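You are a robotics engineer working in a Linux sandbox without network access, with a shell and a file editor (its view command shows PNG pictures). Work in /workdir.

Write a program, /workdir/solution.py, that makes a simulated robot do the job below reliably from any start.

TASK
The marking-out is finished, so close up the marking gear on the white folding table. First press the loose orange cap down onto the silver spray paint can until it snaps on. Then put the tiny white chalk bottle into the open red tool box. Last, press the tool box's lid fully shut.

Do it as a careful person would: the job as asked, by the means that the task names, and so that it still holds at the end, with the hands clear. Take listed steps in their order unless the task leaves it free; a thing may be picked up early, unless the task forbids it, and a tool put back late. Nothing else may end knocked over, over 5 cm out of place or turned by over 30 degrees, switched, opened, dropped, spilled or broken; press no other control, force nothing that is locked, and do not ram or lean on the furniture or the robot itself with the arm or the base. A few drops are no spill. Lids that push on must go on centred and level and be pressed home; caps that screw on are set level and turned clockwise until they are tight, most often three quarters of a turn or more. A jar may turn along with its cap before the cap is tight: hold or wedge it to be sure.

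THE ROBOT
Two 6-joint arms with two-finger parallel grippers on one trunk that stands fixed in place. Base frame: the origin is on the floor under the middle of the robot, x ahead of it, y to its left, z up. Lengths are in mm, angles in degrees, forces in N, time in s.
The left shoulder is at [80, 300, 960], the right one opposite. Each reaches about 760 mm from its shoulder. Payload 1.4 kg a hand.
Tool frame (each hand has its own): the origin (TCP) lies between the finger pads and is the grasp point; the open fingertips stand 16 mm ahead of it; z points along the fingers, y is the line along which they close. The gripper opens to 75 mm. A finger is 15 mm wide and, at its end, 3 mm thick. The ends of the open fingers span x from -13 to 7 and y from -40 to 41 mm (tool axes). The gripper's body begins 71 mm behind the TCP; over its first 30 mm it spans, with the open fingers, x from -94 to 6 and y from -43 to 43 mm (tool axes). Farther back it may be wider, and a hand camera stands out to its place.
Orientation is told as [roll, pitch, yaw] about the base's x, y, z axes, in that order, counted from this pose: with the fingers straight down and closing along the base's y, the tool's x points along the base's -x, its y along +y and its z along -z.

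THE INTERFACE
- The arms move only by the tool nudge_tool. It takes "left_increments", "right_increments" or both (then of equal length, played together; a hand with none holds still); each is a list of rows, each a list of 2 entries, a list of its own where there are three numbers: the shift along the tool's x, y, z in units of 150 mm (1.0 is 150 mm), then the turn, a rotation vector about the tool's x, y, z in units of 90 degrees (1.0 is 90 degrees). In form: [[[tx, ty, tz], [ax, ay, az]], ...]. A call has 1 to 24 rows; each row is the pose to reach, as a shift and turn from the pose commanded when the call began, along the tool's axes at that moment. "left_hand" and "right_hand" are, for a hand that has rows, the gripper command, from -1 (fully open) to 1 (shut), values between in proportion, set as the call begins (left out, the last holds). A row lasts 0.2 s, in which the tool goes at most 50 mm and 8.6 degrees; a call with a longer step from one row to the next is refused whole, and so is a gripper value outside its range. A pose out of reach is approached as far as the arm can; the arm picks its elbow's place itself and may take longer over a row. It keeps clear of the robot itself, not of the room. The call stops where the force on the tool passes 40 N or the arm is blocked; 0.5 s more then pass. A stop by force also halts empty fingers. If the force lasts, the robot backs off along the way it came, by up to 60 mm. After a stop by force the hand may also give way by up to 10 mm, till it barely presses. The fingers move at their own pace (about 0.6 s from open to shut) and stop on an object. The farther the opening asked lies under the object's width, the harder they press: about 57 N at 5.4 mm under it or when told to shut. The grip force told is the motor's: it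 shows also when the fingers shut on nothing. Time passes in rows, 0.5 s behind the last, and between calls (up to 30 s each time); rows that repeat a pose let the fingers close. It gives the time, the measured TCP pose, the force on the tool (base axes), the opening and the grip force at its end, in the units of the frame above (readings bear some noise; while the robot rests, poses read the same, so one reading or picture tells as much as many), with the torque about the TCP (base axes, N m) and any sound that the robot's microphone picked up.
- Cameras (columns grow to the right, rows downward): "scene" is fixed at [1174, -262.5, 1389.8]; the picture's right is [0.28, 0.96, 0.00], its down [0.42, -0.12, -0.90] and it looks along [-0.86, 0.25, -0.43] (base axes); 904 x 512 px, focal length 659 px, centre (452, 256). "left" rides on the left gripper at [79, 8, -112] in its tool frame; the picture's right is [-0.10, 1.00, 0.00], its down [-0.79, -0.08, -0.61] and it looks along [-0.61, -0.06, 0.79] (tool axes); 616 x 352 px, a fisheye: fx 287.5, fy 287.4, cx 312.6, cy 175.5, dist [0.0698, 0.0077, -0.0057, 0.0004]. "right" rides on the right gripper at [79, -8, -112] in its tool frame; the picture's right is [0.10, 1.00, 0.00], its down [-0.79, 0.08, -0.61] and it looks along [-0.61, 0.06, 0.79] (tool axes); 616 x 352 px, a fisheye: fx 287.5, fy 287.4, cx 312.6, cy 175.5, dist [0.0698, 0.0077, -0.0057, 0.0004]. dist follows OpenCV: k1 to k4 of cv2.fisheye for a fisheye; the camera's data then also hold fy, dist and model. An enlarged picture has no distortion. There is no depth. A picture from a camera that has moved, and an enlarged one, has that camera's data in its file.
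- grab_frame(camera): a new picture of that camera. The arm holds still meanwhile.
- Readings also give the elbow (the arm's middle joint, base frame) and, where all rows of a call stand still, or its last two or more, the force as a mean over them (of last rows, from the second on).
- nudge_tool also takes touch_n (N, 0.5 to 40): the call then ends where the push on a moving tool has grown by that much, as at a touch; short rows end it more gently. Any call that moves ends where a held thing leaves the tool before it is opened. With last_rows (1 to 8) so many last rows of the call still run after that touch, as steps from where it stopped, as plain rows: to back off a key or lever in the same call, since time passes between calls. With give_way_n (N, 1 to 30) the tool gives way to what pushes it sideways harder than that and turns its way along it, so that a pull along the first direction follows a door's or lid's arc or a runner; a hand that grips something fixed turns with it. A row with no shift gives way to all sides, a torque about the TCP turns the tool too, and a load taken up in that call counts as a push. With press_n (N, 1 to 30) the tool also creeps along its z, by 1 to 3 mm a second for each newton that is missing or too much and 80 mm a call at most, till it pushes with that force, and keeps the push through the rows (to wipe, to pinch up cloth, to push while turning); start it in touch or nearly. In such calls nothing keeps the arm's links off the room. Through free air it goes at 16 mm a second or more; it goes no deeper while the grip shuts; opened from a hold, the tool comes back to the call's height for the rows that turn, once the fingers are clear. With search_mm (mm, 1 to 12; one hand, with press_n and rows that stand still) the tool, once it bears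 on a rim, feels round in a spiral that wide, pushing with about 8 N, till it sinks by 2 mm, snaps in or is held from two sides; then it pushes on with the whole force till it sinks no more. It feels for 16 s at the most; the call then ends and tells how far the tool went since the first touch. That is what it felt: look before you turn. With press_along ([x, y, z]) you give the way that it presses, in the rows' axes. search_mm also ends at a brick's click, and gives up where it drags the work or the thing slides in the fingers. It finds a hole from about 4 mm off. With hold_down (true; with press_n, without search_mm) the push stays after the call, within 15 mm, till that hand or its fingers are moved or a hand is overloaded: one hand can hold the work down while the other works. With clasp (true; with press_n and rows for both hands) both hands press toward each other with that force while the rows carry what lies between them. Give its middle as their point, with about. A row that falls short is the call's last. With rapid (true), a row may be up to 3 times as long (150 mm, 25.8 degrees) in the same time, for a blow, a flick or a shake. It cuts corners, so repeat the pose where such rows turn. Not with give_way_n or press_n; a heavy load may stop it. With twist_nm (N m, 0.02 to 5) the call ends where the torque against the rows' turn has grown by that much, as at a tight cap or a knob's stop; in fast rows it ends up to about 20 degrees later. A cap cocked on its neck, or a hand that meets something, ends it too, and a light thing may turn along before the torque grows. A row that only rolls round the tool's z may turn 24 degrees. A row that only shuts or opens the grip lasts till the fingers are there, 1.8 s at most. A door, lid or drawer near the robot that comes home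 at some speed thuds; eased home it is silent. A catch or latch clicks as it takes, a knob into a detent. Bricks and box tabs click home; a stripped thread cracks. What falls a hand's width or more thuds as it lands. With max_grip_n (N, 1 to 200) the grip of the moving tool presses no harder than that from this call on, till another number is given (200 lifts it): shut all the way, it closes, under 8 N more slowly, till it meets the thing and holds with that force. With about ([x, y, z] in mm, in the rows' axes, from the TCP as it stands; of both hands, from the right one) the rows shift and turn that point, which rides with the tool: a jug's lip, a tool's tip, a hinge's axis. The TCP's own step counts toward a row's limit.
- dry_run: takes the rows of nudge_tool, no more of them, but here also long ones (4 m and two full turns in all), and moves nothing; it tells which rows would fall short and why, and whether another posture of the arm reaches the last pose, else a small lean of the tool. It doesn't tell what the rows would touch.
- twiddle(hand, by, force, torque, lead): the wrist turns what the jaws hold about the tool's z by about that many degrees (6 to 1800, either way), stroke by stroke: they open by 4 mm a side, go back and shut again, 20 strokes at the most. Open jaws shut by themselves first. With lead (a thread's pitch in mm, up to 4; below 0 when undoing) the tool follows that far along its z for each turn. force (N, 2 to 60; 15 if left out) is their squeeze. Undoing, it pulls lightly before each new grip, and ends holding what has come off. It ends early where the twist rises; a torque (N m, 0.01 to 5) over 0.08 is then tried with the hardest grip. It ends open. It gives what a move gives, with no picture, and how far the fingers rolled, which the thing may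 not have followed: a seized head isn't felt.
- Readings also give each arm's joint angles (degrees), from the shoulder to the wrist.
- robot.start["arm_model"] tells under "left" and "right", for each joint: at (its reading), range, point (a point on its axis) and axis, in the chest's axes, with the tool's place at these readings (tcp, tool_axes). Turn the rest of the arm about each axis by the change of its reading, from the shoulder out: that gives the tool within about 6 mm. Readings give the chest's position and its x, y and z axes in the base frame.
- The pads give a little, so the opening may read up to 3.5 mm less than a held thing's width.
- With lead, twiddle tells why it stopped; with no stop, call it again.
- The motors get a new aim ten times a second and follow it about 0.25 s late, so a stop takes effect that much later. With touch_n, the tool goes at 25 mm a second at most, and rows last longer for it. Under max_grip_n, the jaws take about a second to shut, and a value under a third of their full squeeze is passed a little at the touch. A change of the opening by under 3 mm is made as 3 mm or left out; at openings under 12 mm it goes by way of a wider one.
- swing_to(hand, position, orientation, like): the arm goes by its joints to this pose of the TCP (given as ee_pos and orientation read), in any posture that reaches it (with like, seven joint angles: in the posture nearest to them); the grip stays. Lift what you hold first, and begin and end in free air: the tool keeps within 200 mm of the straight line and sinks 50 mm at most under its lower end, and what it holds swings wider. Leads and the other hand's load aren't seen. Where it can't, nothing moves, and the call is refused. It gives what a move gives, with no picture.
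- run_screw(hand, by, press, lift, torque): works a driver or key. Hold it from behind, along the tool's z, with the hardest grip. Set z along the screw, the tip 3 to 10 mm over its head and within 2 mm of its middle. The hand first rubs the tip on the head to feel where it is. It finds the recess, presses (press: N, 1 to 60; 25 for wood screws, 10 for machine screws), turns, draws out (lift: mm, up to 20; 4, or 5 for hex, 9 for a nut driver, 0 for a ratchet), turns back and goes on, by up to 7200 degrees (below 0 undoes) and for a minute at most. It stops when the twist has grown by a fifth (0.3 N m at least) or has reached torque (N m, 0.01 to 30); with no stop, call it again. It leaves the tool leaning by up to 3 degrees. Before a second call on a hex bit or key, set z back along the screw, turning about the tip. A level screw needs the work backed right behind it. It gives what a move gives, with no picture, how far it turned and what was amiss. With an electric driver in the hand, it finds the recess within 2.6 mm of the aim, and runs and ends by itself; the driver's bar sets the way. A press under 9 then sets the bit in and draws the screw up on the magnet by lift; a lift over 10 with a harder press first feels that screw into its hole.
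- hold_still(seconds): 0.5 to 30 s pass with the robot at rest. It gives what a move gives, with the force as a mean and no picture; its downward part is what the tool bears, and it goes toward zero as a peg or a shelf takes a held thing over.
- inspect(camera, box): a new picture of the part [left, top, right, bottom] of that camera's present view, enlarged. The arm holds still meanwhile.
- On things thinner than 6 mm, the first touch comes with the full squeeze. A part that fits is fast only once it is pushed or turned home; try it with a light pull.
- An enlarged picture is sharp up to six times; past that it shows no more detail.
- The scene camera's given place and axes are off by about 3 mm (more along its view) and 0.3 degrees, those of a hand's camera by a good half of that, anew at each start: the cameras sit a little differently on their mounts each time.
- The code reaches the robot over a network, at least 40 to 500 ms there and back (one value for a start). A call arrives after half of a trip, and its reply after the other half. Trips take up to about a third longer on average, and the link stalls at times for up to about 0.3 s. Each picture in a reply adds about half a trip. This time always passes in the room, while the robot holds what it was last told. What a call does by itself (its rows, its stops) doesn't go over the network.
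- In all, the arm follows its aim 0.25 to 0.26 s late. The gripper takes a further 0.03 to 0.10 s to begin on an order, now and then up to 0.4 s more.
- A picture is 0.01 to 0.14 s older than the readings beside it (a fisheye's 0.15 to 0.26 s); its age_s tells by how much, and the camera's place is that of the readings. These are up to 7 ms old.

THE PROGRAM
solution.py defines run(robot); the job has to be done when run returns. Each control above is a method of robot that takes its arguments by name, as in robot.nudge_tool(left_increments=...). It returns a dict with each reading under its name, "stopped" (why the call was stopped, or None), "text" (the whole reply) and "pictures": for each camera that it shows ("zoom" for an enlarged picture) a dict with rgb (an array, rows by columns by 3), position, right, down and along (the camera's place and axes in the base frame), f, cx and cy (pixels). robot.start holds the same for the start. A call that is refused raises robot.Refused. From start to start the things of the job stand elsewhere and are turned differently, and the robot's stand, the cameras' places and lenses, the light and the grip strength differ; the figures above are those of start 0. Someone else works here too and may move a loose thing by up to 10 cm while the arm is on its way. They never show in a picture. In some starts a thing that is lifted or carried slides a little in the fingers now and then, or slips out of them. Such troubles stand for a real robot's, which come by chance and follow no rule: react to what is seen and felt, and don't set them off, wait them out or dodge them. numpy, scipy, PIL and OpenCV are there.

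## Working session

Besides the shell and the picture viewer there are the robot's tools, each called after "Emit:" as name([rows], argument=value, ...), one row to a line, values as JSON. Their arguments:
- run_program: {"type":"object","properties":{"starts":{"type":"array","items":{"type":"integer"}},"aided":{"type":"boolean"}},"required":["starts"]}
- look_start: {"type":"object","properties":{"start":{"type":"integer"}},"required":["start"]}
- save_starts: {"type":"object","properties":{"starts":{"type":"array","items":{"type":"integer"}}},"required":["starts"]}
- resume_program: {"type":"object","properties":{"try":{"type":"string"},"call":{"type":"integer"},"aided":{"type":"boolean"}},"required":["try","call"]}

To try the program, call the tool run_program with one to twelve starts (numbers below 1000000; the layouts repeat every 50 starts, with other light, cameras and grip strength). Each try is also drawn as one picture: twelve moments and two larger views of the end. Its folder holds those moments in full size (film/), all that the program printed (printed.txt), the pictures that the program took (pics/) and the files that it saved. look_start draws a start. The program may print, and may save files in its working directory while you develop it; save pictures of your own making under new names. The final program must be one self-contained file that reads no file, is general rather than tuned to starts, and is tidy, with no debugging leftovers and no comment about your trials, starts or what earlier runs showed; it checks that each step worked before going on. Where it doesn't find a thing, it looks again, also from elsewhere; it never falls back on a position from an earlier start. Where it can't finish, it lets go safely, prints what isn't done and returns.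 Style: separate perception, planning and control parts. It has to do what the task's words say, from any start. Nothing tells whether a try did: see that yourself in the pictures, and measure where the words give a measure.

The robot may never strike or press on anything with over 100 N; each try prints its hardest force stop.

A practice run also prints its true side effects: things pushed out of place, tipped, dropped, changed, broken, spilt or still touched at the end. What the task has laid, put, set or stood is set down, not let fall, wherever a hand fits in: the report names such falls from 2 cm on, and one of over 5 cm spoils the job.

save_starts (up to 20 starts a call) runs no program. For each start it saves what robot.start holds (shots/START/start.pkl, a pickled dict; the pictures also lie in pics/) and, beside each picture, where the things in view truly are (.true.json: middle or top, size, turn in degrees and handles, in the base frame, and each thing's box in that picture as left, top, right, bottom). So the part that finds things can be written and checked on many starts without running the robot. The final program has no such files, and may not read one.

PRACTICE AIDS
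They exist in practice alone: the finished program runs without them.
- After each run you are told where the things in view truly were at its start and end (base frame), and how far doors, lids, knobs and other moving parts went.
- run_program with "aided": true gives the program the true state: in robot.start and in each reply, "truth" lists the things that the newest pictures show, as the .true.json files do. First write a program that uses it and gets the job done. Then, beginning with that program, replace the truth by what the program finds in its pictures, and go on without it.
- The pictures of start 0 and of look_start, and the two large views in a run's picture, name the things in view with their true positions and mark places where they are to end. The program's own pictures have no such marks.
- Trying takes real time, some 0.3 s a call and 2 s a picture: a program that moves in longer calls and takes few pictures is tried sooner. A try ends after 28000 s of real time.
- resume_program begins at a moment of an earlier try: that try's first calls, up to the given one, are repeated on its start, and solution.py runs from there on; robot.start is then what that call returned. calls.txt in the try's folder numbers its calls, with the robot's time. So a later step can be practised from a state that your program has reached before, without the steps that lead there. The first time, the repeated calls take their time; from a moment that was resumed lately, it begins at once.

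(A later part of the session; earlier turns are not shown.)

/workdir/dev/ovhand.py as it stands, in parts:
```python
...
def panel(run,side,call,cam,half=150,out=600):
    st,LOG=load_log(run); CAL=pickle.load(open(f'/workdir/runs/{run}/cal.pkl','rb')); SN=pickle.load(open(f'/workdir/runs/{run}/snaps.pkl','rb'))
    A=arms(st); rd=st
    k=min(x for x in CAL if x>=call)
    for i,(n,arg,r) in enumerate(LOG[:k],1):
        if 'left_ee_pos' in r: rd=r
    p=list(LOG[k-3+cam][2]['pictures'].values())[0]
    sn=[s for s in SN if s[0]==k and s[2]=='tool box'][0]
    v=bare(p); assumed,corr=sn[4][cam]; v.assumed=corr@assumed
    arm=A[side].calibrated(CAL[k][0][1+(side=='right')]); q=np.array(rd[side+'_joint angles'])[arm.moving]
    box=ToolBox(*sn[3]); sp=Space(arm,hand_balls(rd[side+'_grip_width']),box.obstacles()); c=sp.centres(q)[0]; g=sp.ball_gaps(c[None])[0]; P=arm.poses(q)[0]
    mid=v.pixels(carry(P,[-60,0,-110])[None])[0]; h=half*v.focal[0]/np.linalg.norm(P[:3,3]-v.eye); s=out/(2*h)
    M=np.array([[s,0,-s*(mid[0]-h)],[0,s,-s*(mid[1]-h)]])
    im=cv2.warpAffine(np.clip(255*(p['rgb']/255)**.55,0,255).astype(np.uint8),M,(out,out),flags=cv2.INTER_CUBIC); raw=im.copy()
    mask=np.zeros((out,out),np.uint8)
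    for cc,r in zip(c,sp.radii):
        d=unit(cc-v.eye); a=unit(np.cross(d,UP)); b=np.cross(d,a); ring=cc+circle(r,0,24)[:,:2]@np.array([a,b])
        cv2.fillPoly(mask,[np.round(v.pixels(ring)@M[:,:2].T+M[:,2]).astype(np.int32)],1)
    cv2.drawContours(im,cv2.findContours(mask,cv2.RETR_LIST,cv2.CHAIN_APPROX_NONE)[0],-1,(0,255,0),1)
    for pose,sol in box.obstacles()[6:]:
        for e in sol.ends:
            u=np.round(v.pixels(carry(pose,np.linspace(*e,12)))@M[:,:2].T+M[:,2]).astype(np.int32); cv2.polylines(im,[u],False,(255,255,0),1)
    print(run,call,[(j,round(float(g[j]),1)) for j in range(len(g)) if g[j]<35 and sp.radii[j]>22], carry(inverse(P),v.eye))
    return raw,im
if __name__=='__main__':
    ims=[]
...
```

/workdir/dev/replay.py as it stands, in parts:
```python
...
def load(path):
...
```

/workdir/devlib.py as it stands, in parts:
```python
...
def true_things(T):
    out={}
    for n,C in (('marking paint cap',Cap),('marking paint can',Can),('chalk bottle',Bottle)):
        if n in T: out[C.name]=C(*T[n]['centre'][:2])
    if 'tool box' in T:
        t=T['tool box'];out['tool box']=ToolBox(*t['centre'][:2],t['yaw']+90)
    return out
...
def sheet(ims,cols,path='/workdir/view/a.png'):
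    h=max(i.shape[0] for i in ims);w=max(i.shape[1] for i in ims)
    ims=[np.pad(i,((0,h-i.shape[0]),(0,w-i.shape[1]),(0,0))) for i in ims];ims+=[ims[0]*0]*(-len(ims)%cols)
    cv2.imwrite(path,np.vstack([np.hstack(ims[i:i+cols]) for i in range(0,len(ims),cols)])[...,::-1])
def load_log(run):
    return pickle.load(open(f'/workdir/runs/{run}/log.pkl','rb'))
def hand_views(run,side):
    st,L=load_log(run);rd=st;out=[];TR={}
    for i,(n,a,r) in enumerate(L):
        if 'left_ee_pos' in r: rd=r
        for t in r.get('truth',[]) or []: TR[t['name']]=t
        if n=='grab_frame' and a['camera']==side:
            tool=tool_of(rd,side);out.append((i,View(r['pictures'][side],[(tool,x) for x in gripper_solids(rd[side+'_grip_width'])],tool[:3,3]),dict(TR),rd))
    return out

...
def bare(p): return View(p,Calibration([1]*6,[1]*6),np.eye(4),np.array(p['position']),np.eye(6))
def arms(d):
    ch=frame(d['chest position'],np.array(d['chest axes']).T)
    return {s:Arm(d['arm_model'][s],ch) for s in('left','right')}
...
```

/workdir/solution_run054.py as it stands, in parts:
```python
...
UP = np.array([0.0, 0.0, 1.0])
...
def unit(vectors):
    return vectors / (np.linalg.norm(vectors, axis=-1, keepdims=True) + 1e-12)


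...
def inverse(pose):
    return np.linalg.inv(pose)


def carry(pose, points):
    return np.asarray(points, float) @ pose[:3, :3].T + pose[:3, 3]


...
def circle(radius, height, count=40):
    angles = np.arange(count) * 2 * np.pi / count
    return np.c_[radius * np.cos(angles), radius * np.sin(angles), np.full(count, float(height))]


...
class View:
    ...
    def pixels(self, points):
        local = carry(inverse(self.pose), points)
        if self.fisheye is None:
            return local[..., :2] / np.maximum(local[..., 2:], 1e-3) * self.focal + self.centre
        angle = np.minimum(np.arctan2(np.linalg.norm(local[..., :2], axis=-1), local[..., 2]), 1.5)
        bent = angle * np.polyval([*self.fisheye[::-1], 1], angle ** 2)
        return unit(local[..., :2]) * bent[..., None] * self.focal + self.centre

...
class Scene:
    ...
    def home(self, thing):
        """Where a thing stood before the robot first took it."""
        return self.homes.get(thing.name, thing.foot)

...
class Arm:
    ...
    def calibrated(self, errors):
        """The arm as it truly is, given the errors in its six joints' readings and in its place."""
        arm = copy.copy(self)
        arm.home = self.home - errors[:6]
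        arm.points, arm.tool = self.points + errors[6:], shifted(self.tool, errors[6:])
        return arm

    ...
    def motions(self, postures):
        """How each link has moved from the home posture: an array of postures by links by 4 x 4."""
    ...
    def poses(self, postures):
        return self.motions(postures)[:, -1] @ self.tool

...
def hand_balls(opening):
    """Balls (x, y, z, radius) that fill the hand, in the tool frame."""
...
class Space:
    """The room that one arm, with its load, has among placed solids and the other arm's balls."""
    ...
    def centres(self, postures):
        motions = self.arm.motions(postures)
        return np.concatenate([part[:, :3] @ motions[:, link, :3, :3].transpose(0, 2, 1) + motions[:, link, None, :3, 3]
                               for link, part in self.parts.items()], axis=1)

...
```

View /tmp/x.png

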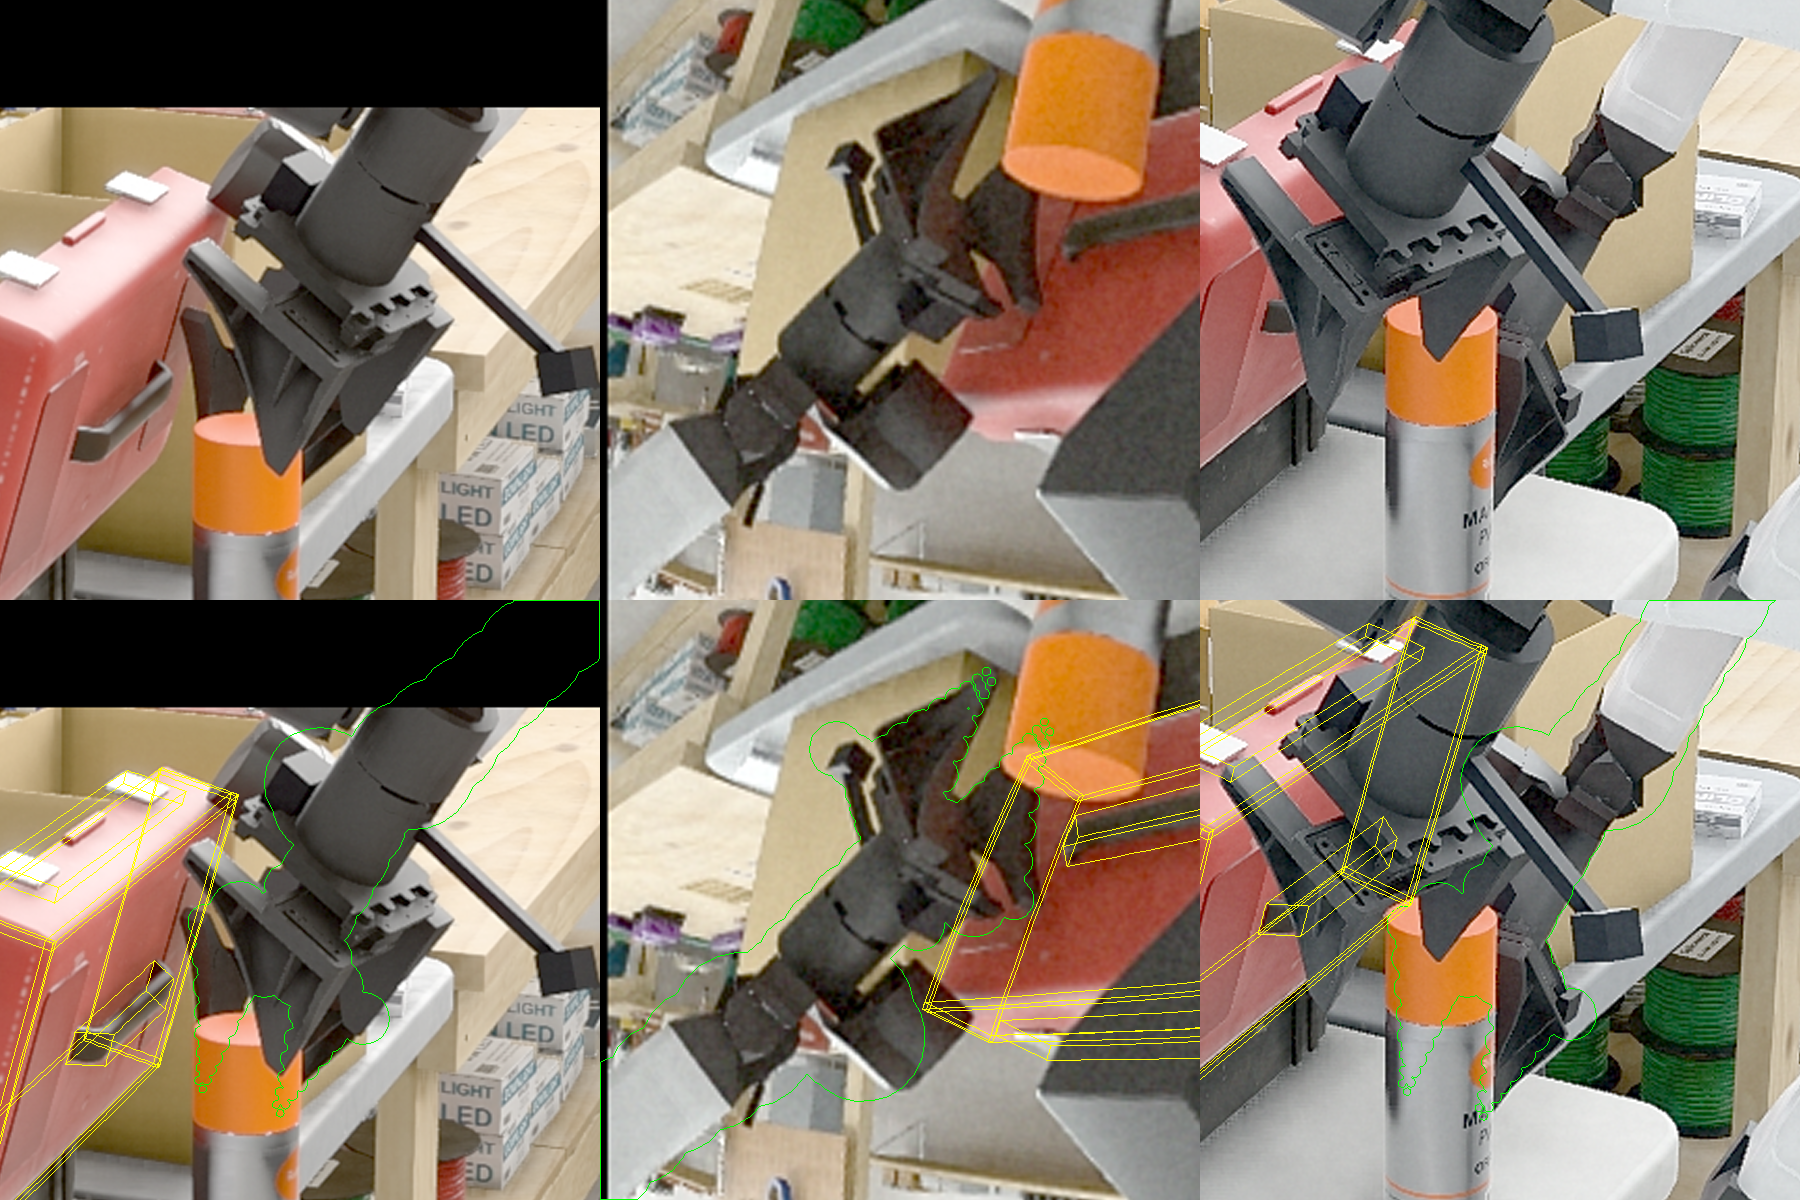

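```bash
cd /workdir; python - <<'EOF'
from devlib import *
for run in ('055_start43','055_start92'):
  st,LOG=load_log(run); A=arms(st)
  for s,a in A.items():
    print(s,a.home)
    q=a.home.copy(); q[4]=90; q[5]=0
    M=a.motions(q)[0]; P=a.poses(q)[0]
    for j in range(2,6): print('  ',j,carry(inverse(P)@M[j],a.points[j]),((inverse(P)@M[j])[:3,:3]@a.axes[j]).round(2).tolist(),a.limits[j])
EOF
python - <<'EOF'
import sys; sys.path.insert(0,'/workdir')
from devlib import *
for run in sorted(os.listdir('/workdir/runs')):
    if run[:3] not in('052','053','055'): continue
    st,LOG=load_log(run); rd=st; out=[]
    for i,(n,arg,r) in enumerate(LOG,1):
        if 'left_ee_pos' in r: rd=r
        if n=='inspect':
            for s in('left','right'):
                q=rd[s+'_joint angles']
                if abs(q[6])>55 and rd[s+'_ee_pos'][2]<960: out.append(f"{i}{s[0]}:{q[5]:.0f}/{q[6]:.0f}")
    print(run,' '.join(out))
EOF
```

```text
left [ 0.3 26.7 93.2 60.2 90.5 -0.3]
   2 [ 198.5   -0.1 -310. ] [-0.0, 1.0, -0.0] [ 24. 168.]
   3 [ -43.9   -0.1 -240.3] [-0.0, 1.0, -0.0] [-81.  81.]
   4 [ -83.5   -0.1 -166.3] [-1.0, -0.0, -0.0] [ 19. 161.]
   5 [ -43.9   -0.  -131. ] [0.0, 0.0, -1.0] [-111.  111.]
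right [ -0.1   7.9 118.3  53.4  89.7  -0.3]
   2 [ 188.4   -0.  -338.3] [0.0, 1.0, -0.0] [ 24. 168.]
   3 [ -44.     0.  -240.3] [0.0, 1.0, -0.0] [-81.  81.]
   4 [ -83.4    0.  -166.3] [1.0, -0.0, 0.0] [ 19. 161.]
   5 [ -44.    0. -131.] [-0.0, -0.0, 1.0] [-111.  111.]
left [-0.1  4.8 87.6 87.5 90.3 -0.3]
   2 [ 203.4   -0.  -191. ] [-0.0, 1.0, 0.0] [ 24. 168.]
   3 [ -44.    -0.1 -240.3] [-0.0, 1.0, 0.0] [-81.  81.]
   4 [ -83.5   -0.1 -166.3] [-1.0, -0.0, 0.0] [ 19. 161.]
   5 [ -44.    -0.1 -131. ] [-0.0, -0.0, -1.0] [-111.  111.]
right [-36.2   1.4  90.8  87.6  90.7 -35.9]
   2 [ 203.4    0.1 -190.6] [-0.0, 1.0, 0.0] [ 24. 168.]
   3 [ -44.     0.  -240.3] [-0.0, 1.0, 0.0] [-81.  81.]
   4 [ -83.5    0.1 -166.3] [1.0, 0.0, -0.0] [ 19. 161.]
   5 [ -44.    0. -131.] [-0.0, -0.0, 1.0] [-111.  111.]
052_start402 14l:133/-83 20l:134/-89 27l:134/-93 32l:134/-82 40l:135/-82 44l:134/-82 50l:133/-70 170l:48/-57 175l:52/-58 180l:52/-58 186l:52/-58
052_start409 136r:37/-57 141r:42/-57 147r:44/-56 153r:44/-56 159r:44/-56 166r:109/97 177r:83/106
052_start452 102r:136/67 158l:51/-58 166l:52/-58 173l:52/-58 179l:52/-58 187r:143/-58
052_start459 143r:43/-56 168r:111/97 179r:84/106
053_start501 113l:90/57 118l:87/58 124l:87/58 131l:87/58
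053_start517 72r:72/-82 80r:73/-81 87r:72/-80
053_start525 67r:28/-91 72r:28/-80 79r:29/-71
053_start532 
053_start534 102r:62/-56
053_start539 120l:116/82 128l:115/80 135l:115/79 141l:79/-66 146l:77/-66 153l:76/-66 159l:76/-65 165l:76/-66
055_start142 170l:38/-58 174l:40/-67 180l:40/-67 186l:41/-68 192l:41/-68 200r:127/-80 209r:96/-70
055_start143 
055_start43 135l:152/106 142l:151/98 152l:152/92
055_start49 65l:72/-96 70l:74/-96 75l:74/-95 82l:74/-93
055_start92 162l:39/-70 166l:40/-67 171l:41/-65 179l:41/-66 185l:41/-64 194r:128/-80
055_start93 78l:38/-83 85l:38/-76 95l:39/-69 213l:35/-56 221l:32/-55
```

```bash
cd /workdir; cat > dev/ovw.py <<'EOF'
import sys; sys.path.insert(0,'/workdir')
from devlib import *
_C={}
def panel(run,side,call,cam,half=130,out=440):
    if run not in _C: _C[run]=(*load_log(run),pickle.load(open(f'/workdir/runs/{run}/cal.pkl','rb')),pickle.load(open(f'/workdir/runs/{run}/snaps.pkl','rb')))
    st,LOG,CAL,SN=_C[run]
    A=arms(st); rd=st
    k=min(x for x in CAL if x>=call)
    for i,(n,arg,r) in enumerate(LOG[:k],1):
        if 'left_ee_pos' in r: rd=r
    p=list(LOG[k-3+cam][2]['pictures'].values())[0]
    sn=[s for s in SN if s[0]==k and s[2]=='tool box'][0]
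    v=bare(p); assumed,corr=sn[4][cam]; v.assumed=corr@assumed
    arm=A[side].calibrated(CAL[k][0][1+(side=='right')]); q=np.array(rd[side+'_joint angles'])[arm.moving]
    sp=Space(arm,hand_balls(rd[side+'_grip_width']),[]); c=sp.centres(q)[0]
    q0=q.copy(); q0[4:]=90,0; W=arm.poses(q0)[0]
    mid=v.pixels(carry(W,[-70,0,-180])[None])[0]; h=half*v.focal[0]/np.linalg.norm(carry(W,[-70,0,-180])-v.eye); s=out/(2*h)
    M=np.array([[s,0,-s*(mid[0]-h)],[0,s,-s*(mid[1]-h)]])
    im=cv2.warpAffine(np.clip(255*(p['rgb']/255)**.55,0,255).astype(np.uint8),M,(out,out),flags=cv2.INTER_CUBIC); raw=im.copy()
    px=lambda pts: np.round(v.pixels(pts)@M[:,:2].T+M[:,2]).astype(np.int32)
    mask=np.zeros((out,out),np.uint8)
    for cc,r in zip(c,sp.radii):
        d=unit(cc-v.eye); a=unit(np.cross(d,UP)); b=np.cross(d,a); ring=cc+circle(r,0,24)[:,:2]@np.array([a,b])
        cv2.fillPoly(mask,[px(ring)],1)
    cv2.drawContours(im,cv2.findContours(mask,cv2.RETR_LIST,cv2.CHAIN_APPROX_NONE)[0],-1,(0,255,0),1)
    if os.environ.get('CYL'):
        for x in(-84,-140):
            cv2.polylines(im,[px(carry(W,circle(30,x,24)[:,[2,0,1]]+[0,0,-166.3]))],True,(255,255,0),1)
    cv2.putText(raw,f'{run[4:]} {call} q{q[3:].round()} {unit(carry(inverse(W),v.eye)-[-70,0,-180]).round(1)}',(3,14),0,.45,(255,255,0),1)
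    return raw,im
if __name__=='__main__':
    ims=[]
    for spec in sys.argv[1:]:
        run,side,call,cam=spec.split(':'); ims.append(panel(run,side,int(call),int(cam)))
    o=[]
    for i in range(0,len(ims),4): o+=[a for a,b in ims[i:i+4]]+[b for a,b in ims[i:i+4]]
    sheet(o,4,'/tmp/x.png')
EOF
CYL=1 python dev/ovw.py 055_start43:right:114:1 055_start92:left:179:0 055_start49:left:75:0 052_start402:left:180:0 053_start517:right:80:1 053_start525:right:72:1 053_start539:left:153:0 055_start93:left:85:2
```

```text
Traceback (most recent call last):
  File "/workdir/dev/ovw.py", line 34, in <module>
    run,side,call,cam=spec.split(':'); ims.append(panel(run,side,int(call),int(cam)))
                                                  ~~~~~^^^^^^^^^^^^^^^^^^^^^^^^^^^^^
  File "/workdir/dev/ovw.py", line 14, in panel
    arm=A[side].calibrated(CAL[k][0][1+(side=='right')]); q=np.array(rd[side+'_joint angles'])[arm.moving]
                           ~~~~~~~~~^^^^^^^^^^^^^^^^^^^
IndexError: list index out of range
```

View /tmp/x.png

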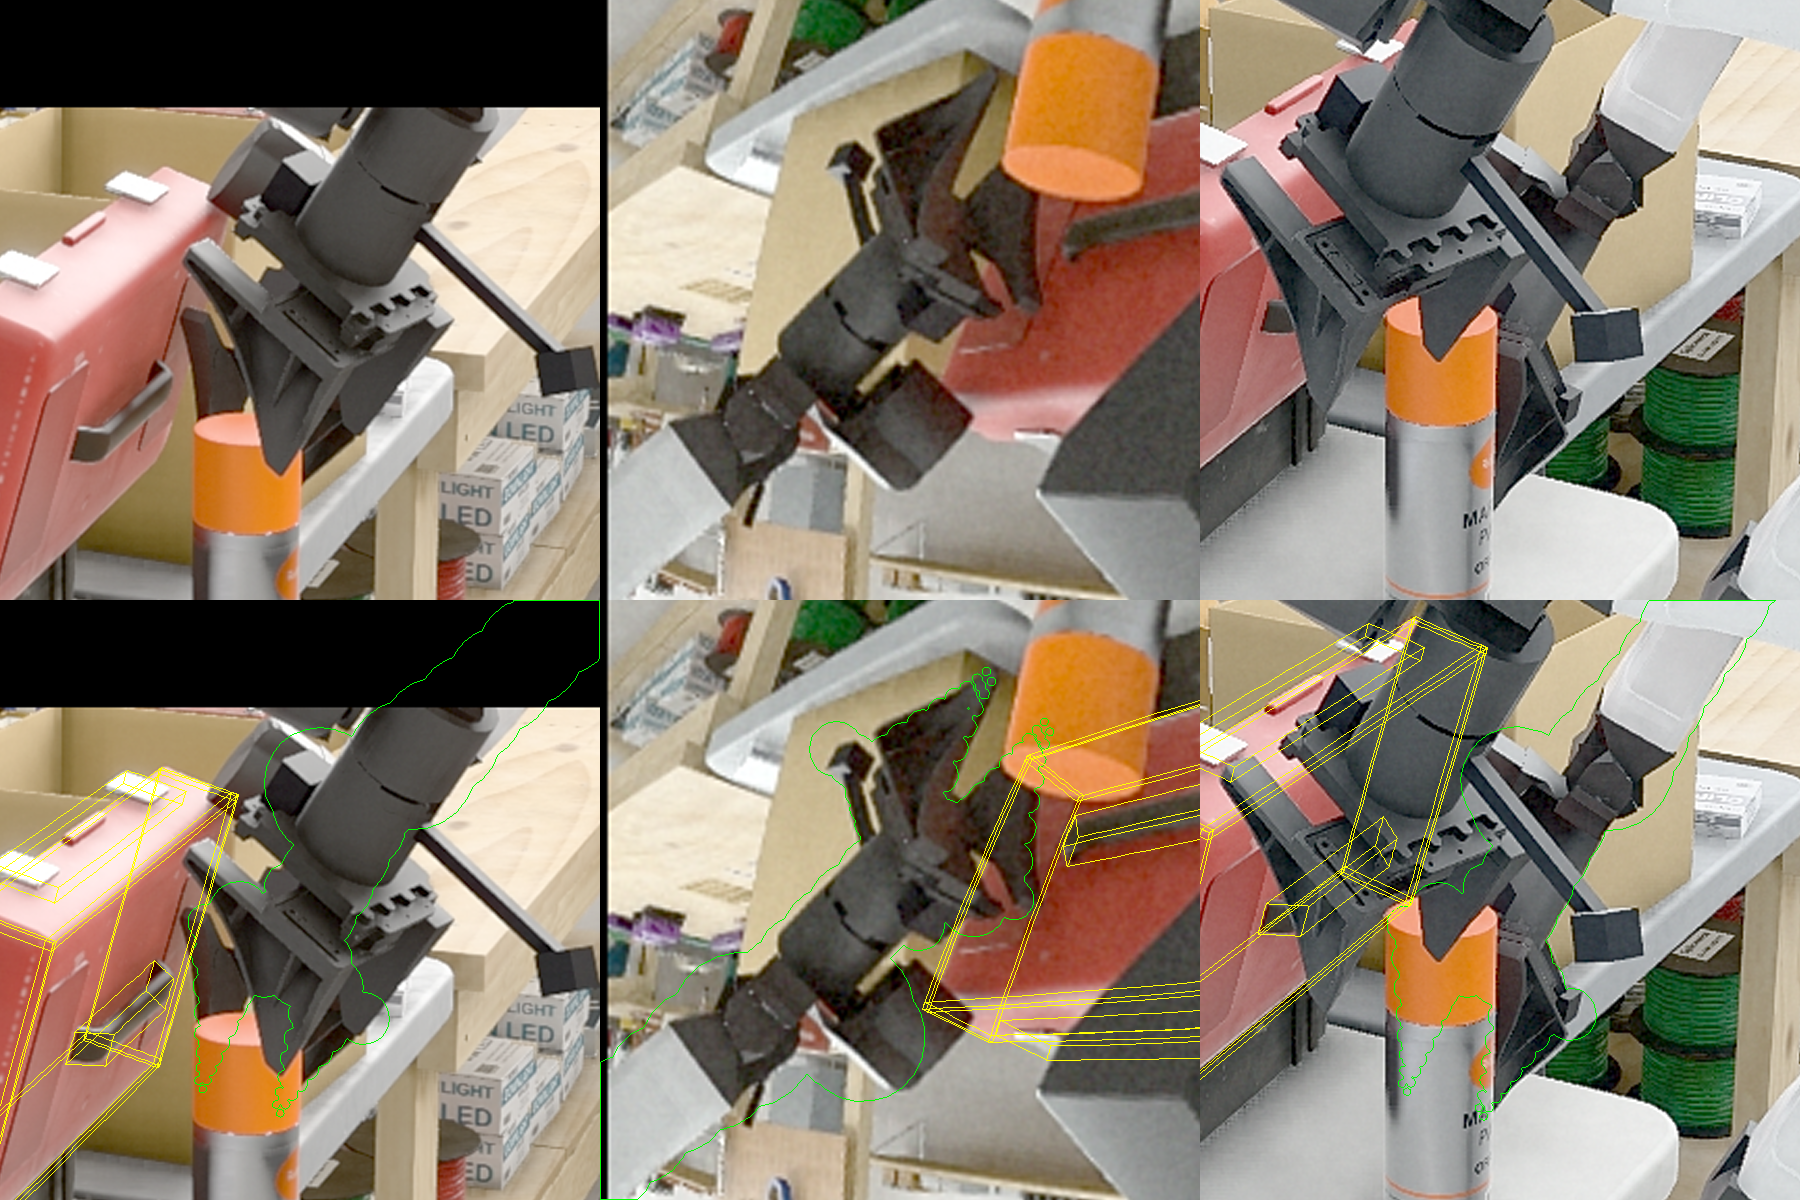

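```bash
cd /workdir; ls; cat mk.sh mkfinal.sh; wc -l src/*; cat dev/ovw.py
```

```text
__pycache__
dbg.sh
dev
devlib.py
lib.py
mk.sh
mkfinal.sh
mont.py
ovbox.py
pics
runs
sheet.py
shots
solution.py
solution_final_a.py
solution_run038.py
solution_run054.py
src
src_v10
src_v11
src_v12
src_v3
src_v4
src_v5
src_v6
src_v7
src_v8
src_v9
start0
tab.py
tab2.py
view
#!/bin/sh
cd /workdir && cat src/[1-6]*.py dev/dbg.py > solution.py && python -m pyflakes solution.py 2>/dev/null; python -m py_compile solution.py
#!/bin/sh
cd /workdir && cat src/[1-6]*.py | grep -v '^ *DBG(' > solution.py && python -m py_compile solution.py
   152 src/10_geometry.py
   249 src/20_shapes.py
   559 src/30_perception.py
   662 src/40_planning.py
   160 src/50_control.py
   457 src/60_job.py
  2239 total
import sys; sys.path.insert(0,'/workdir')
from devlib import *
_C={}
def panel(run,side,call,cam,half=130,out=440):
    if run not in _C: _C[run]=(*load_log(run),pickle.load(open(f'/workdir/runs/{run}/cal.pkl','rb')),pickle.load(open(f'/workdir/runs/{run}/snaps.pkl','rb')))
    st,LOG,CAL,SN=_C[run]
    A=arms(st); rd=st
    k=min(x for x in CAL if x>=call)
    for i,(n,arg,r) in enumerate(LOG[:k],1):
        if 'left_ee_pos' in r: rd=r
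    p=list(LOG[k-3+cam][2]['pictures'].values())[0]
    sn=[s for s in SN if s[0]==k and s[2]=='tool box'][0]
    v=bare(p); assumed,corr=sn[4][cam]; v.assumed=corr@assumed
    arm=A[side].calibrated(CAL[k][0][1+(side=='right')]); q=np.array(rd[side+'_joint angles'])[arm.moving]
    sp=Space(arm,hand_balls(rd[side+'_grip_width']),[]); c=sp.centres(q)[0]
    q0=q.copy(); q0[4:]=90,0; W=arm.poses(q0)[0]
    mid=v.pixels(carry(W,[-70,0,-180])[None])[0]; h=half*v.focal[0]/np.linalg.norm(carry(W,[-70,0,-180])-v.eye); s=out/(2*h)
    M=np.array([[s,0,-s*(mid[0]-h)],[0,s,-s*(mid[1]-h)]])
    im=cv2.warpAffine(np.clip(255*(p['rgb']/255)**.55,0,255).astype(np.uint8),M,(out,out),flags=cv2.INTER_CUBIC); raw=im.copy()
    px=lambda pts: np.round(v.pixels(pts)@M[:,:2].T+M[:,2]).astype(np.int32)
    mask=np.zeros((out,out),np.uint8)
    for cc,r in zip(c,sp.radii):
        d=unit(cc-v.eye); a=unit(np.cross(d,UP)); b=np.cross(d,a); ring=cc+circle(r,0,24)[:,:2]@np.array([a,b])
        cv2.fillPoly(mask,[px(ring)],1)
    cv2.drawContours(im,cv2.findContours(mask,cv2.RETR_LIST,cv2.CHAIN_APPROX_NONE)[0],-1,(0,255,0),1)
    if os.environ.get('CYL'):
        for x in(-84,-140):
            cv2.polylines(im,[px(carry(W,circle(30,x,24)[:,[2,0,1]]+[0,0,-166.3]))],True,(255,255,0),1)
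    cv2.putText(raw,f'{run[4:]} {call} q{q[3:].round()} {unit(carry(inverse(W),v.eye)-[-70,0,-180]).round(1)}',(3,14),0,.45,(255,255,0),1)
    return raw,im
if __name__=='__main__':
    ims=[]
    for spec in sys.argv[1:]:
        run,side,call,cam=spec.split(':'); ims.append(panel(run,side,int(call),int(cam)))
    o=[]
    for i in range(0,len(ims),4): o+=[a for a,b in ims[i:i+4]]+[b for a,b in ims[i:i+4]]
    sheet(o,4,'/tmp/x.png')
```

```bash
cd /workdir; cp solution_run054.py solution.py; cat src/10_geometry.py src/20_shapes.py
```

```text
"""Cap the spray can, put the chalk bottle into the tool box and press its lid shut.

Parts: geometry, shapes, perception, planning, control, and the job that ties them together.
Lengths are in mm; poses are 4 x 4 matrices in the base frame unless a name says otherwise.
"""
import collections
import contextlib
import copy
import functools
import itertools

import cv2
import numpy as np
from scipy import linalg, ndimage
from scipy.spatial import ConvexHull
from scipy.spatial.transform import Rotation

# =============================================================================================
# Geometry
# =============================================================================================

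UP = np.array([0.0, 0.0, 1.0])
FINGERS_DOWN = np.diag([-1.0, 1.0, -1.0])


def unit(vectors):
    return vectors / (np.linalg.norm(vectors, axis=-1, keepdims=True) + 1e-12)


def rotation(degrees):
    """The matrix of a rotation vector given in degrees."""
    return Rotation.from_rotvec(np.radians(degrees)).as_matrix()


def rotation_vector(matrix):
    return np.degrees(Rotation.from_matrix(matrix).as_rotvec())


def frame(position=(0, 0, 0), axes=None):
    pose = np.eye(4)
    pose[:3, 3] = position
    if axes is not None:
        pose[:3, :3] = axes
    return pose


def inverse(pose):
    return np.linalg.inv(pose)


def carry(pose, points):
    return np.asarray(points, float) @ pose[:3, :3].T + pose[:3, 3]


def shifted(pose, shift):
    return frame(shift) @ pose


def turned_about(point, degrees):
    """The motion that turns about a point by a rotation vector."""
    return frame(point, rotation(degrees)) @ frame(-np.asarray(point, float))


def apart(one, other):
    """Distance and angle between two poses."""
    return (np.linalg.norm(one[:3, 3] - other[:3, 3]),
            np.linalg.norm(rotation_vector(one[:3, :3].T @ other[:3, :3])))


def between(one, other, share):
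    turn = rotation_vector(one[:3, :3].T @ other[:3, :3])
    return frame(one[:3, 3] + share * (other[:3, 3] - one[:3, 3]), one[:3, :3] @ rotation(share * turn))


def aimed(position, heading, lean, roll=0.0):
    """A tool pose whose fingers lean from straight down toward a heading."""
    axes = rotation([0, 0, heading]) @ rotation([0, -lean, 0]) @ FINGERS_DOWN @ rotation([0, 0, roll])
    return frame(position, axes)


def bearing(vector):
    return np.degrees(np.arctan2(vector[1], vector[0]))


def circle(radius, height, count=40):
    angles = np.arange(count) * 2 * np.pi / count
    return np.c_[radius * np.cos(angles), radius * np.sin(angles), np.full(count, float(height))]


class Solid:
    """A convex body, given by points whose hull it is."""

    def __init__(self, points):
        points = np.asarray(points, float)
        hull = ConvexHull(points)
        self.corners = points[hull.vertices]
        self.planes = np.unique(hull.equations.round(4), axis=0)
        ends, faces = [], []
        for face, (corners, neighbours) in enumerate(zip(hull.simplices, hull.neighbors)):
            for k, other in enumerate(neighbours):
                if other > face and hull.equations[face, :3] @ hull.equations[other, :3] < 1 - 1e-7:
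                    ends.append(points[np.delete(corners, k)])
                    faces.append(hull.equations[[face, other]])
        self.ends, self.faces = np.array(ends), np.array(faces)

    @classmethod
    def block(cls, *spans):
        return cls(list(itertools.product(*spans)))

    @classmethod
    def lathed(cls, *rings, count=40):
        return cls(np.vstack([circle(radius, height, count) for radius, height in rings]))

    def hides(self, eye, points, slack=0.0):
        """Which points lie behind the body, grown by slack, as seen from the eye."""
        height = self.planes[:, :3] @ eye + self.planes[:, 3] - slack
        slope = (points - eye) @ self.planes[:, :3].T
        share = -height / np.where(np.abs(slope) < 1e-9, 1e-9, slope)
        enters = np.where(slope < 0, share, 0.0).max(axis=1)
        leaves = np.where(slope >= 0, share, 1.0).min(axis=1)
        return enters < np.minimum(leaves, 1.0)

    def outline(self, eye, spacing):
        """Points of the silhouette, each with the outward normal that is square to the line of sight."""
        facing = self.faces[..., :3] @ eye + self.faces[..., 3] > 0
        rim = facing[:, 0] != facing[:, 1]
        ends, outward = self.ends[rim], self.faces[rim, :, :3].sum(axis=1)
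        lengths = np.linalg.norm(ends[:, 1] - ends[:, 0], axis=1)
        counts = np.diff(np.round(np.r_[0, np.cumsum(lengths)] / spacing)).astype(int)
        edge = np.repeat(np.arange(len(ends)), counts)
        share = (np.arange(len(edge)) - np.repeat(np.cumsum(counts) - counts, counts) + 0.5) / counts[edge]
        along = ends[edge, 1] - ends[edge, 0]
        points = ends[edge, 0] + share[:, None] * along
        normals = unit(np.cross(along, points - eye))
        return points, normals * np.sign((normals * outward[edge]).sum(axis=1, keepdims=True))


class Hoop:
    """A circle drawn on a lathed body: a rim or the border of a band, seen where its surface faces the eye."""

    def __init__(self, radius, height, facing=(1.0, 0.0), across=(0.0, 1.0)):
        self.radius, self.height, self.facing, self.across = radius, height, facing, across

    def outline(self, eye, spacing):
        points = circle(self.radius, self.height, max(12, int(2 * np.pi * self.radius / spacing)))
        radial = unit(points * [1, 1, 0])
        normals = unit(np.cross(np.cross(UP, radial), points - eye))
        normals *= np.sign((normals * (self.across[0] * radial + self.across[1] * UP)).sum(axis=1, keepdims=True))
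        seen = (unit(self.facing[0] * radial + self.facing[1] * UP) * unit(eye - points)).sum(axis=1) > 0.15
        return points[seen], normals[seen]


# =============================================================================================
# Shapes of the things and of the robot
# =============================================================================================

TABLE_Z = 740.0
CAP_RADIUS, CAP_HEIGHT = 33.0, 56.0
CAN_RADIUS, CAN_SHOULDER, CAN_HEIGHT = 33.0, 166.5, 205.0
BOTTLE_RADIUS, BOTTLE_HEIGHT = 17.0, 75.0
BOX_HALF_DEPTH, BOX_HALF_WIDTH, BOX_HEIGHT, BOX_FLOOR = 104.0, 200.0, 123.0, 5.0
HINGE = np.array([106.0, 0.0, 124.0])
LID_LENGTH, LID_DEPTH, LID_OPEN = 210.0, 57.0, 105.0
HANDLE = np.array([-106.0, 0.0, 71.0])
FULL_OPENING = 75.0
FINGERTIP = np.array([6.0, 0.0, 16.0])

# A tint weighs red, green and blue so that the sum falls outward across an edge; ANY takes every edge.
ANY = np.zeros(3)
ORANGE = np.array([0.75, -0.15, -0.6])
RED = np.array([0.8, -0.5, -0.3])
BLUE = np.array([-0.9, -0.1, 0.5])
DARK = np.array([-0.33, -0.34, -0.33])


def looks_orange(red, green, blue):
    return (red > 1.5 * green) & (red > 2.3 * blue + 10) & (green - blue > 0.08 * red)


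def looks_red(red, green, blue):
    return (red > 1.7 * np.maximum(green, blue) + 8) & (green - blue < 0.1 * red)


def looks_dark_or_red(red, green, blue):
    return (red + green + blue < 220) | looks_red(red, green, blue)


def lattice(*spans):
    return np.array(list(itertools.product(*(np.linspace(*span) for span in spans))))


def rounded_plate(low, high, half_width, radius, height):
    """Points round a rectangle with rounded corners."""
    return np.vstack([circle(radius, height, 16) + [x, y, 0] for x in (low + radius, high - radius)
                      for y in (radius - half_width, half_width - radius)])


def tray(low, high, half_width, base, rim, wall=5.0):
    """The bottom and four walls of an open box."""
    along, across, upward = (low, high), (-half_width, half_width), (base, rim)
    return [Solid.block(along, across, (base, base + wall * np.sign(rim - base))),
            Solid.block((low, low + wall), across, upward), Solid.block((high - wall, high), across, upward),
            Solid.block(along, (-half_width, wall - half_width), upward),
            Solid.block(along, (half_width - wall, half_width), upward)]


class Thing:
    """A lathed thing. Its state is its foot's place and its tilt (a rotation vector about x and y).

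    Marks are the edges that a camera sees of it, as (link, Solid or Hoop, tint), and patches its colours,
    as (link, inner points, colour test). Hulls are what the arm must avoid. Clearness is how well views
    have shown it lately. Fingers that are closer together than its least hold do not carry it safely.
    """

    name, marks, patches, hulls = "", [], [], []
    radius = height = weight = least_hold = clearness = 0.0

    def __init__(self, x, y):
        self.state = np.array([x, y, TABLE_Z, 0.0, 0.0])

    def links(self, state=None):
        state = self.state if state is None else state
        return [frame(state[:3], rotation([state[3], state[4], 0]))]

    @property
    def expected(self):
        return self.state.copy()

    @property
    def pose(self):
        return self.links()[0]

    @property
    def foot(self):
        return self.pose[:3, 3]

    @property
    def axis(self):
        return self.pose[:3, 2]

    @property
    def middle(self):
        return self.foot + self.axis * self.height / 2

    @property
    def on_its_side(self):
        return abs(self.axis[2]) < 0.7

    @property
    def upright(self):
        return self.axis[2] >= 0.7

    @property
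    def perched(self):
        return self.foot[2] > TABLE_Z + CAN_SHOULDER / 2

    @property
    def freedom(self):
        """How far a fit may move each part of the state of a thing that rests on the table or on the can."""
        tilt = 10.0 * (self.on_its_side or self.perched)
        return np.array([15.0, 15.0, 10.0 * self.perched, tilt, tilt])

    def put(self, pose):
        swing = np.cross(UP, pose[:3, 2])
        tilt = unit(swing + [1e-9, 0, 0]) * np.degrees(np.arctan2(np.linalg.norm(swing), pose[2, 2]))
        self.state = np.r_[pose[:3, 3], tilt[:2]]
        return self

    def rest_on(self, floor):
        """Let go just above a level floor and leaning only a little, the thing rocks back onto its foot."""
        if self.axis[2] > 0.96:
            self.state[2:] = floor, 0, 0

    @classmethod
    def lying(cls):
        """The thing on its side, in each of several directions."""
        return [cls(0, 0).put(frame([0, 0, TABLE_Z + cls.radius], rotation([0, 0, heading]) @ rotation([0, 90, 0])))
                for heading in range(0, 360, 20)]

    def extents(self, axes):
        """How far the thing reaches from its middle along x, y and z, for each of the directions of its axis."""
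        return np.abs(axes) * self.height / 2 + self.radius * np.sqrt(np.maximum(1 - axes ** 2, 0))

    def skin(self, pose):
        """Balls (x, y, z, radius) round the inside of the thing's skin, with the thing at a pose."""
        radius, corners = 8.0, self.hulls[0][1].corners
        heights = np.unique(corners[:, 2])
        widths = [corners[corners[:, 2] == z, 0].max() for z in heights]
        rings = [circle(max(np.interp(z, heights, widths) - radius, 0), z, 12)
                 for z in np.linspace(radius, self.height - radius, 3 + int(self.height / 50))]
        return np.c_[carry(pose, np.vstack(rings)), np.full(12 * len(rings), radius)]

    def room(self, pose, others):
        """The least distance from the thing at a pose to the other things."""
        balls = self.skin(pose)
        return min((((carry(inverse(place), balls[:, :3]) @ solid.planes[:, :3].T + solid.planes[:, 3]).max(axis=1)
                     - balls[:, 3]).min() for other in others for place, solid in other.obstacles()), default=np.inf)

    def screens(self):
        links = self.links()
        return [(links[link], shape) for link, shape, _ in self.marks if isinstance(shape, Solid)]

    def obstacles(self):
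        links = self.links()
        return [(links[link], solid) for link, solid in self.hulls]


class Cap(Thing):
    name, radius, height, least_hold = "cap", CAP_RADIUS, CAP_HEIGHT, 26.0
    marks = [(0, Solid.lathed((radius, 0), (radius, height - 1), (radius - 1, height), count=60), ORANGE)]
    patches = [(0, np.vstack([circle(radius - 8, 8, 6), circle(radius - 8, height - 8, 6)]), looks_orange)]
    hulls = [(0, Solid.lathed((radius + 0.5, 0), (radius + 0.5, height), count=16))]


class Can(Thing):
    name, radius, height, weight, least_hold = "can", CAN_RADIUS, CAN_HEIGHT, 4.0, 58.0
    marks = [(0, Solid.lathed((radius, 0), (radius, CAN_SHOULDER), count=60), ANY),
             (0, Solid.lathed((27.5, CAN_SHOULDER), (11.5, 190.5)), ANY),
             (0, Solid.lathed((6, 190.5), (6, height), count=20), ANY),
             (0, Hoop(radius, CAN_SHOULDER), ANY),
             (0, Hoop(27.5, CAN_SHOULDER, facing=(0.8, 0.6), across=(1, 0)), ANY),
             (0, Hoop(11.5, 190.5, facing=(0.8, 0.6), across=(1, 0)), ANY),
             (0, Hoop(radius, 53.0), ORANGE),
             (0, Hoop(radius, 50.0, across=(0, -1)), ORANGE)]
    hulls = [(0, Solid.lathed((radius + 0.5, 0), (radius + 0.5, CAN_SHOULDER), (7, height), count=16))]


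class CappedCan(Can):
    height = CAN_SHOULDER + CAP_HEIGHT - 2
    marks = [Can.marks[0], *Can.marks[-2:],
             (0, Solid.lathed((CAP_RADIUS, CAN_SHOULDER), (CAP_RADIUS, height - 1), (CAP_RADIUS - 1, height), count=60),
              ORANGE)]
    patches = [(link, points + CAN_SHOULDER * UP, test) for link, points, test in Cap.patches]
    hulls = [(0, Solid.lathed((CAN_RADIUS + 0.5, 0), (CAN_RADIUS + 0.5, height), count=16))]


class Bottle(Thing):
    name, radius, height, least_hold = "bottle", BOTTLE_RADIUS, BOTTLE_HEIGHT, 13.5
    marks = [(0, Solid.lathed((15, 0), (radius, 2.5), (radius, 49), (15.5, 54), (11, 58.5), count=30), ANY),
             (0, Solid.lathed((11, 59), (11, 74), (10, height), count=24), ANY),
             (0, Hoop(radius, 39.5), BLUE),
             (0, Hoop(radius, 27.0, across=(0, -1)), BLUE)]
    hulls = [(0, Solid.lathed((radius, 0), (radius, 52), (11, height), count=12))]


class ToolBox(Thing):
    """Its state is x, y, the heading from its front toward its hinge, and the lid's angle."""

    name, height = "tool box", BOX_HEIGHT + LID_LENGTH
    freedom = np.array([20.0, 20.0, 8.0, 0])
    marks = [(0, Solid(np.vstack([rounded_plate(inset - BOX_HALF_DEPTH, BOX_HALF_DEPTH - inset,
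                                                BOX_HALF_WIDTH - inset, 12, z)
                                  for inset, z in ((4, 0), (1, 5), (1, BOX_HEIGHT))])), DARK),
             (1, Solid(np.vstack([rounded_plate(inset - LID_LENGTH, -2 - inset, BOX_HALF_WIDTH - inset, 12, z)
                                  for inset, z in ((0, 0), (1, LID_DEPTH - 10), (4, LID_DEPTH - 3),
                                                   (11, LID_DEPTH))])), RED)]
    patches = [(0, lattice((-85, 85, 2), (-180, 180, 5), (20, 100, 2)), looks_dark_or_red),
               (1, lattice((-190, -25, 4), (-180, 180, 7), (10, 45, 2)), looks_red)]
    hulls = ([(0, solid) for solid in tray(-BOX_HALF_DEPTH, BOX_HALF_DEPTH, BOX_HALF_WIDTH, 0, BOX_HEIGHT)]
             + [(0, Solid.block((-BOX_HALF_DEPTH - 7, -BOX_HALF_DEPTH), (-160, 160), (0, BOX_HEIGHT)))]
             + [(1, solid) for solid in tray(-LID_LENGTH, -2, BOX_HALF_WIDTH, LID_DEPTH, 0)]
             + [(1, Solid.block((-LID_LENGTH - 10, -LID_LENGTH), (-135, 135), (-8, 35))),
                (1, Solid([(HANDLE[0] + x, side * y, z) for x in (-11, 11) for side in (-1, 1)
                           for y, z in ((85, LID_DEPTH), (65, HANDLE[2] + 6))]))])

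    def __init__(self, x, y, heading=0.0, angle=LID_OPEN):
        self.state = np.array([x, y, heading, angle], float)

    @property
    def angle(self):
        return self.state[3]

    @angle.setter
    def angle(self, angle):
        self.state[3] = angle

    def contains(self, thing):
        x, y, _ = carry(inverse(self.pose), thing.middle)
        return abs(x) < BOX_HALF_DEPTH and abs(y) < BOX_HALF_WIDTH

    def links(self, state=None):
        x, y, heading, angle = self.state if state is None else state
        body = frame([x, y, TABLE_Z], rotation([0, 0, heading]))
        return [body, body @ frame(HINGE, rotation([0, angle, 0]))]


def finger_corners(opening):
    """Both fingers as convex pieces in the tool frame: the blade and the shelf that carries it."""
    blade = np.array([(6, 0, 16), (-8, 0, 16), (6, 3, 16), (-8, 3, 16),
                      (7, 0, -55), (7, 24, -55), (-62, 0, -48), (-62, 22, -55)], float)
    shelf = np.array([(x, y, z) for x, z in ((7, -55), (7, -72), (-94, -57), (-94, -72), (-55, -45))
                      for y in (0, 24)], float)
    return [(piece + [0, opening / 2, 0]) * [1, side, 1] for side in (-1, 1) for piece in (blade, shelf)]


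def gripper_solids(opening):
    return [Solid(piece) for piece in finger_corners(opening)] + [
        Solid.block((-94, 7), (-43, 43), (-100, -60)), Solid.block((-75, -13), (-31, 31), (-275, -100)),
        Solid.block((-143, -75), (-32, 32), (-203, -134))]
```

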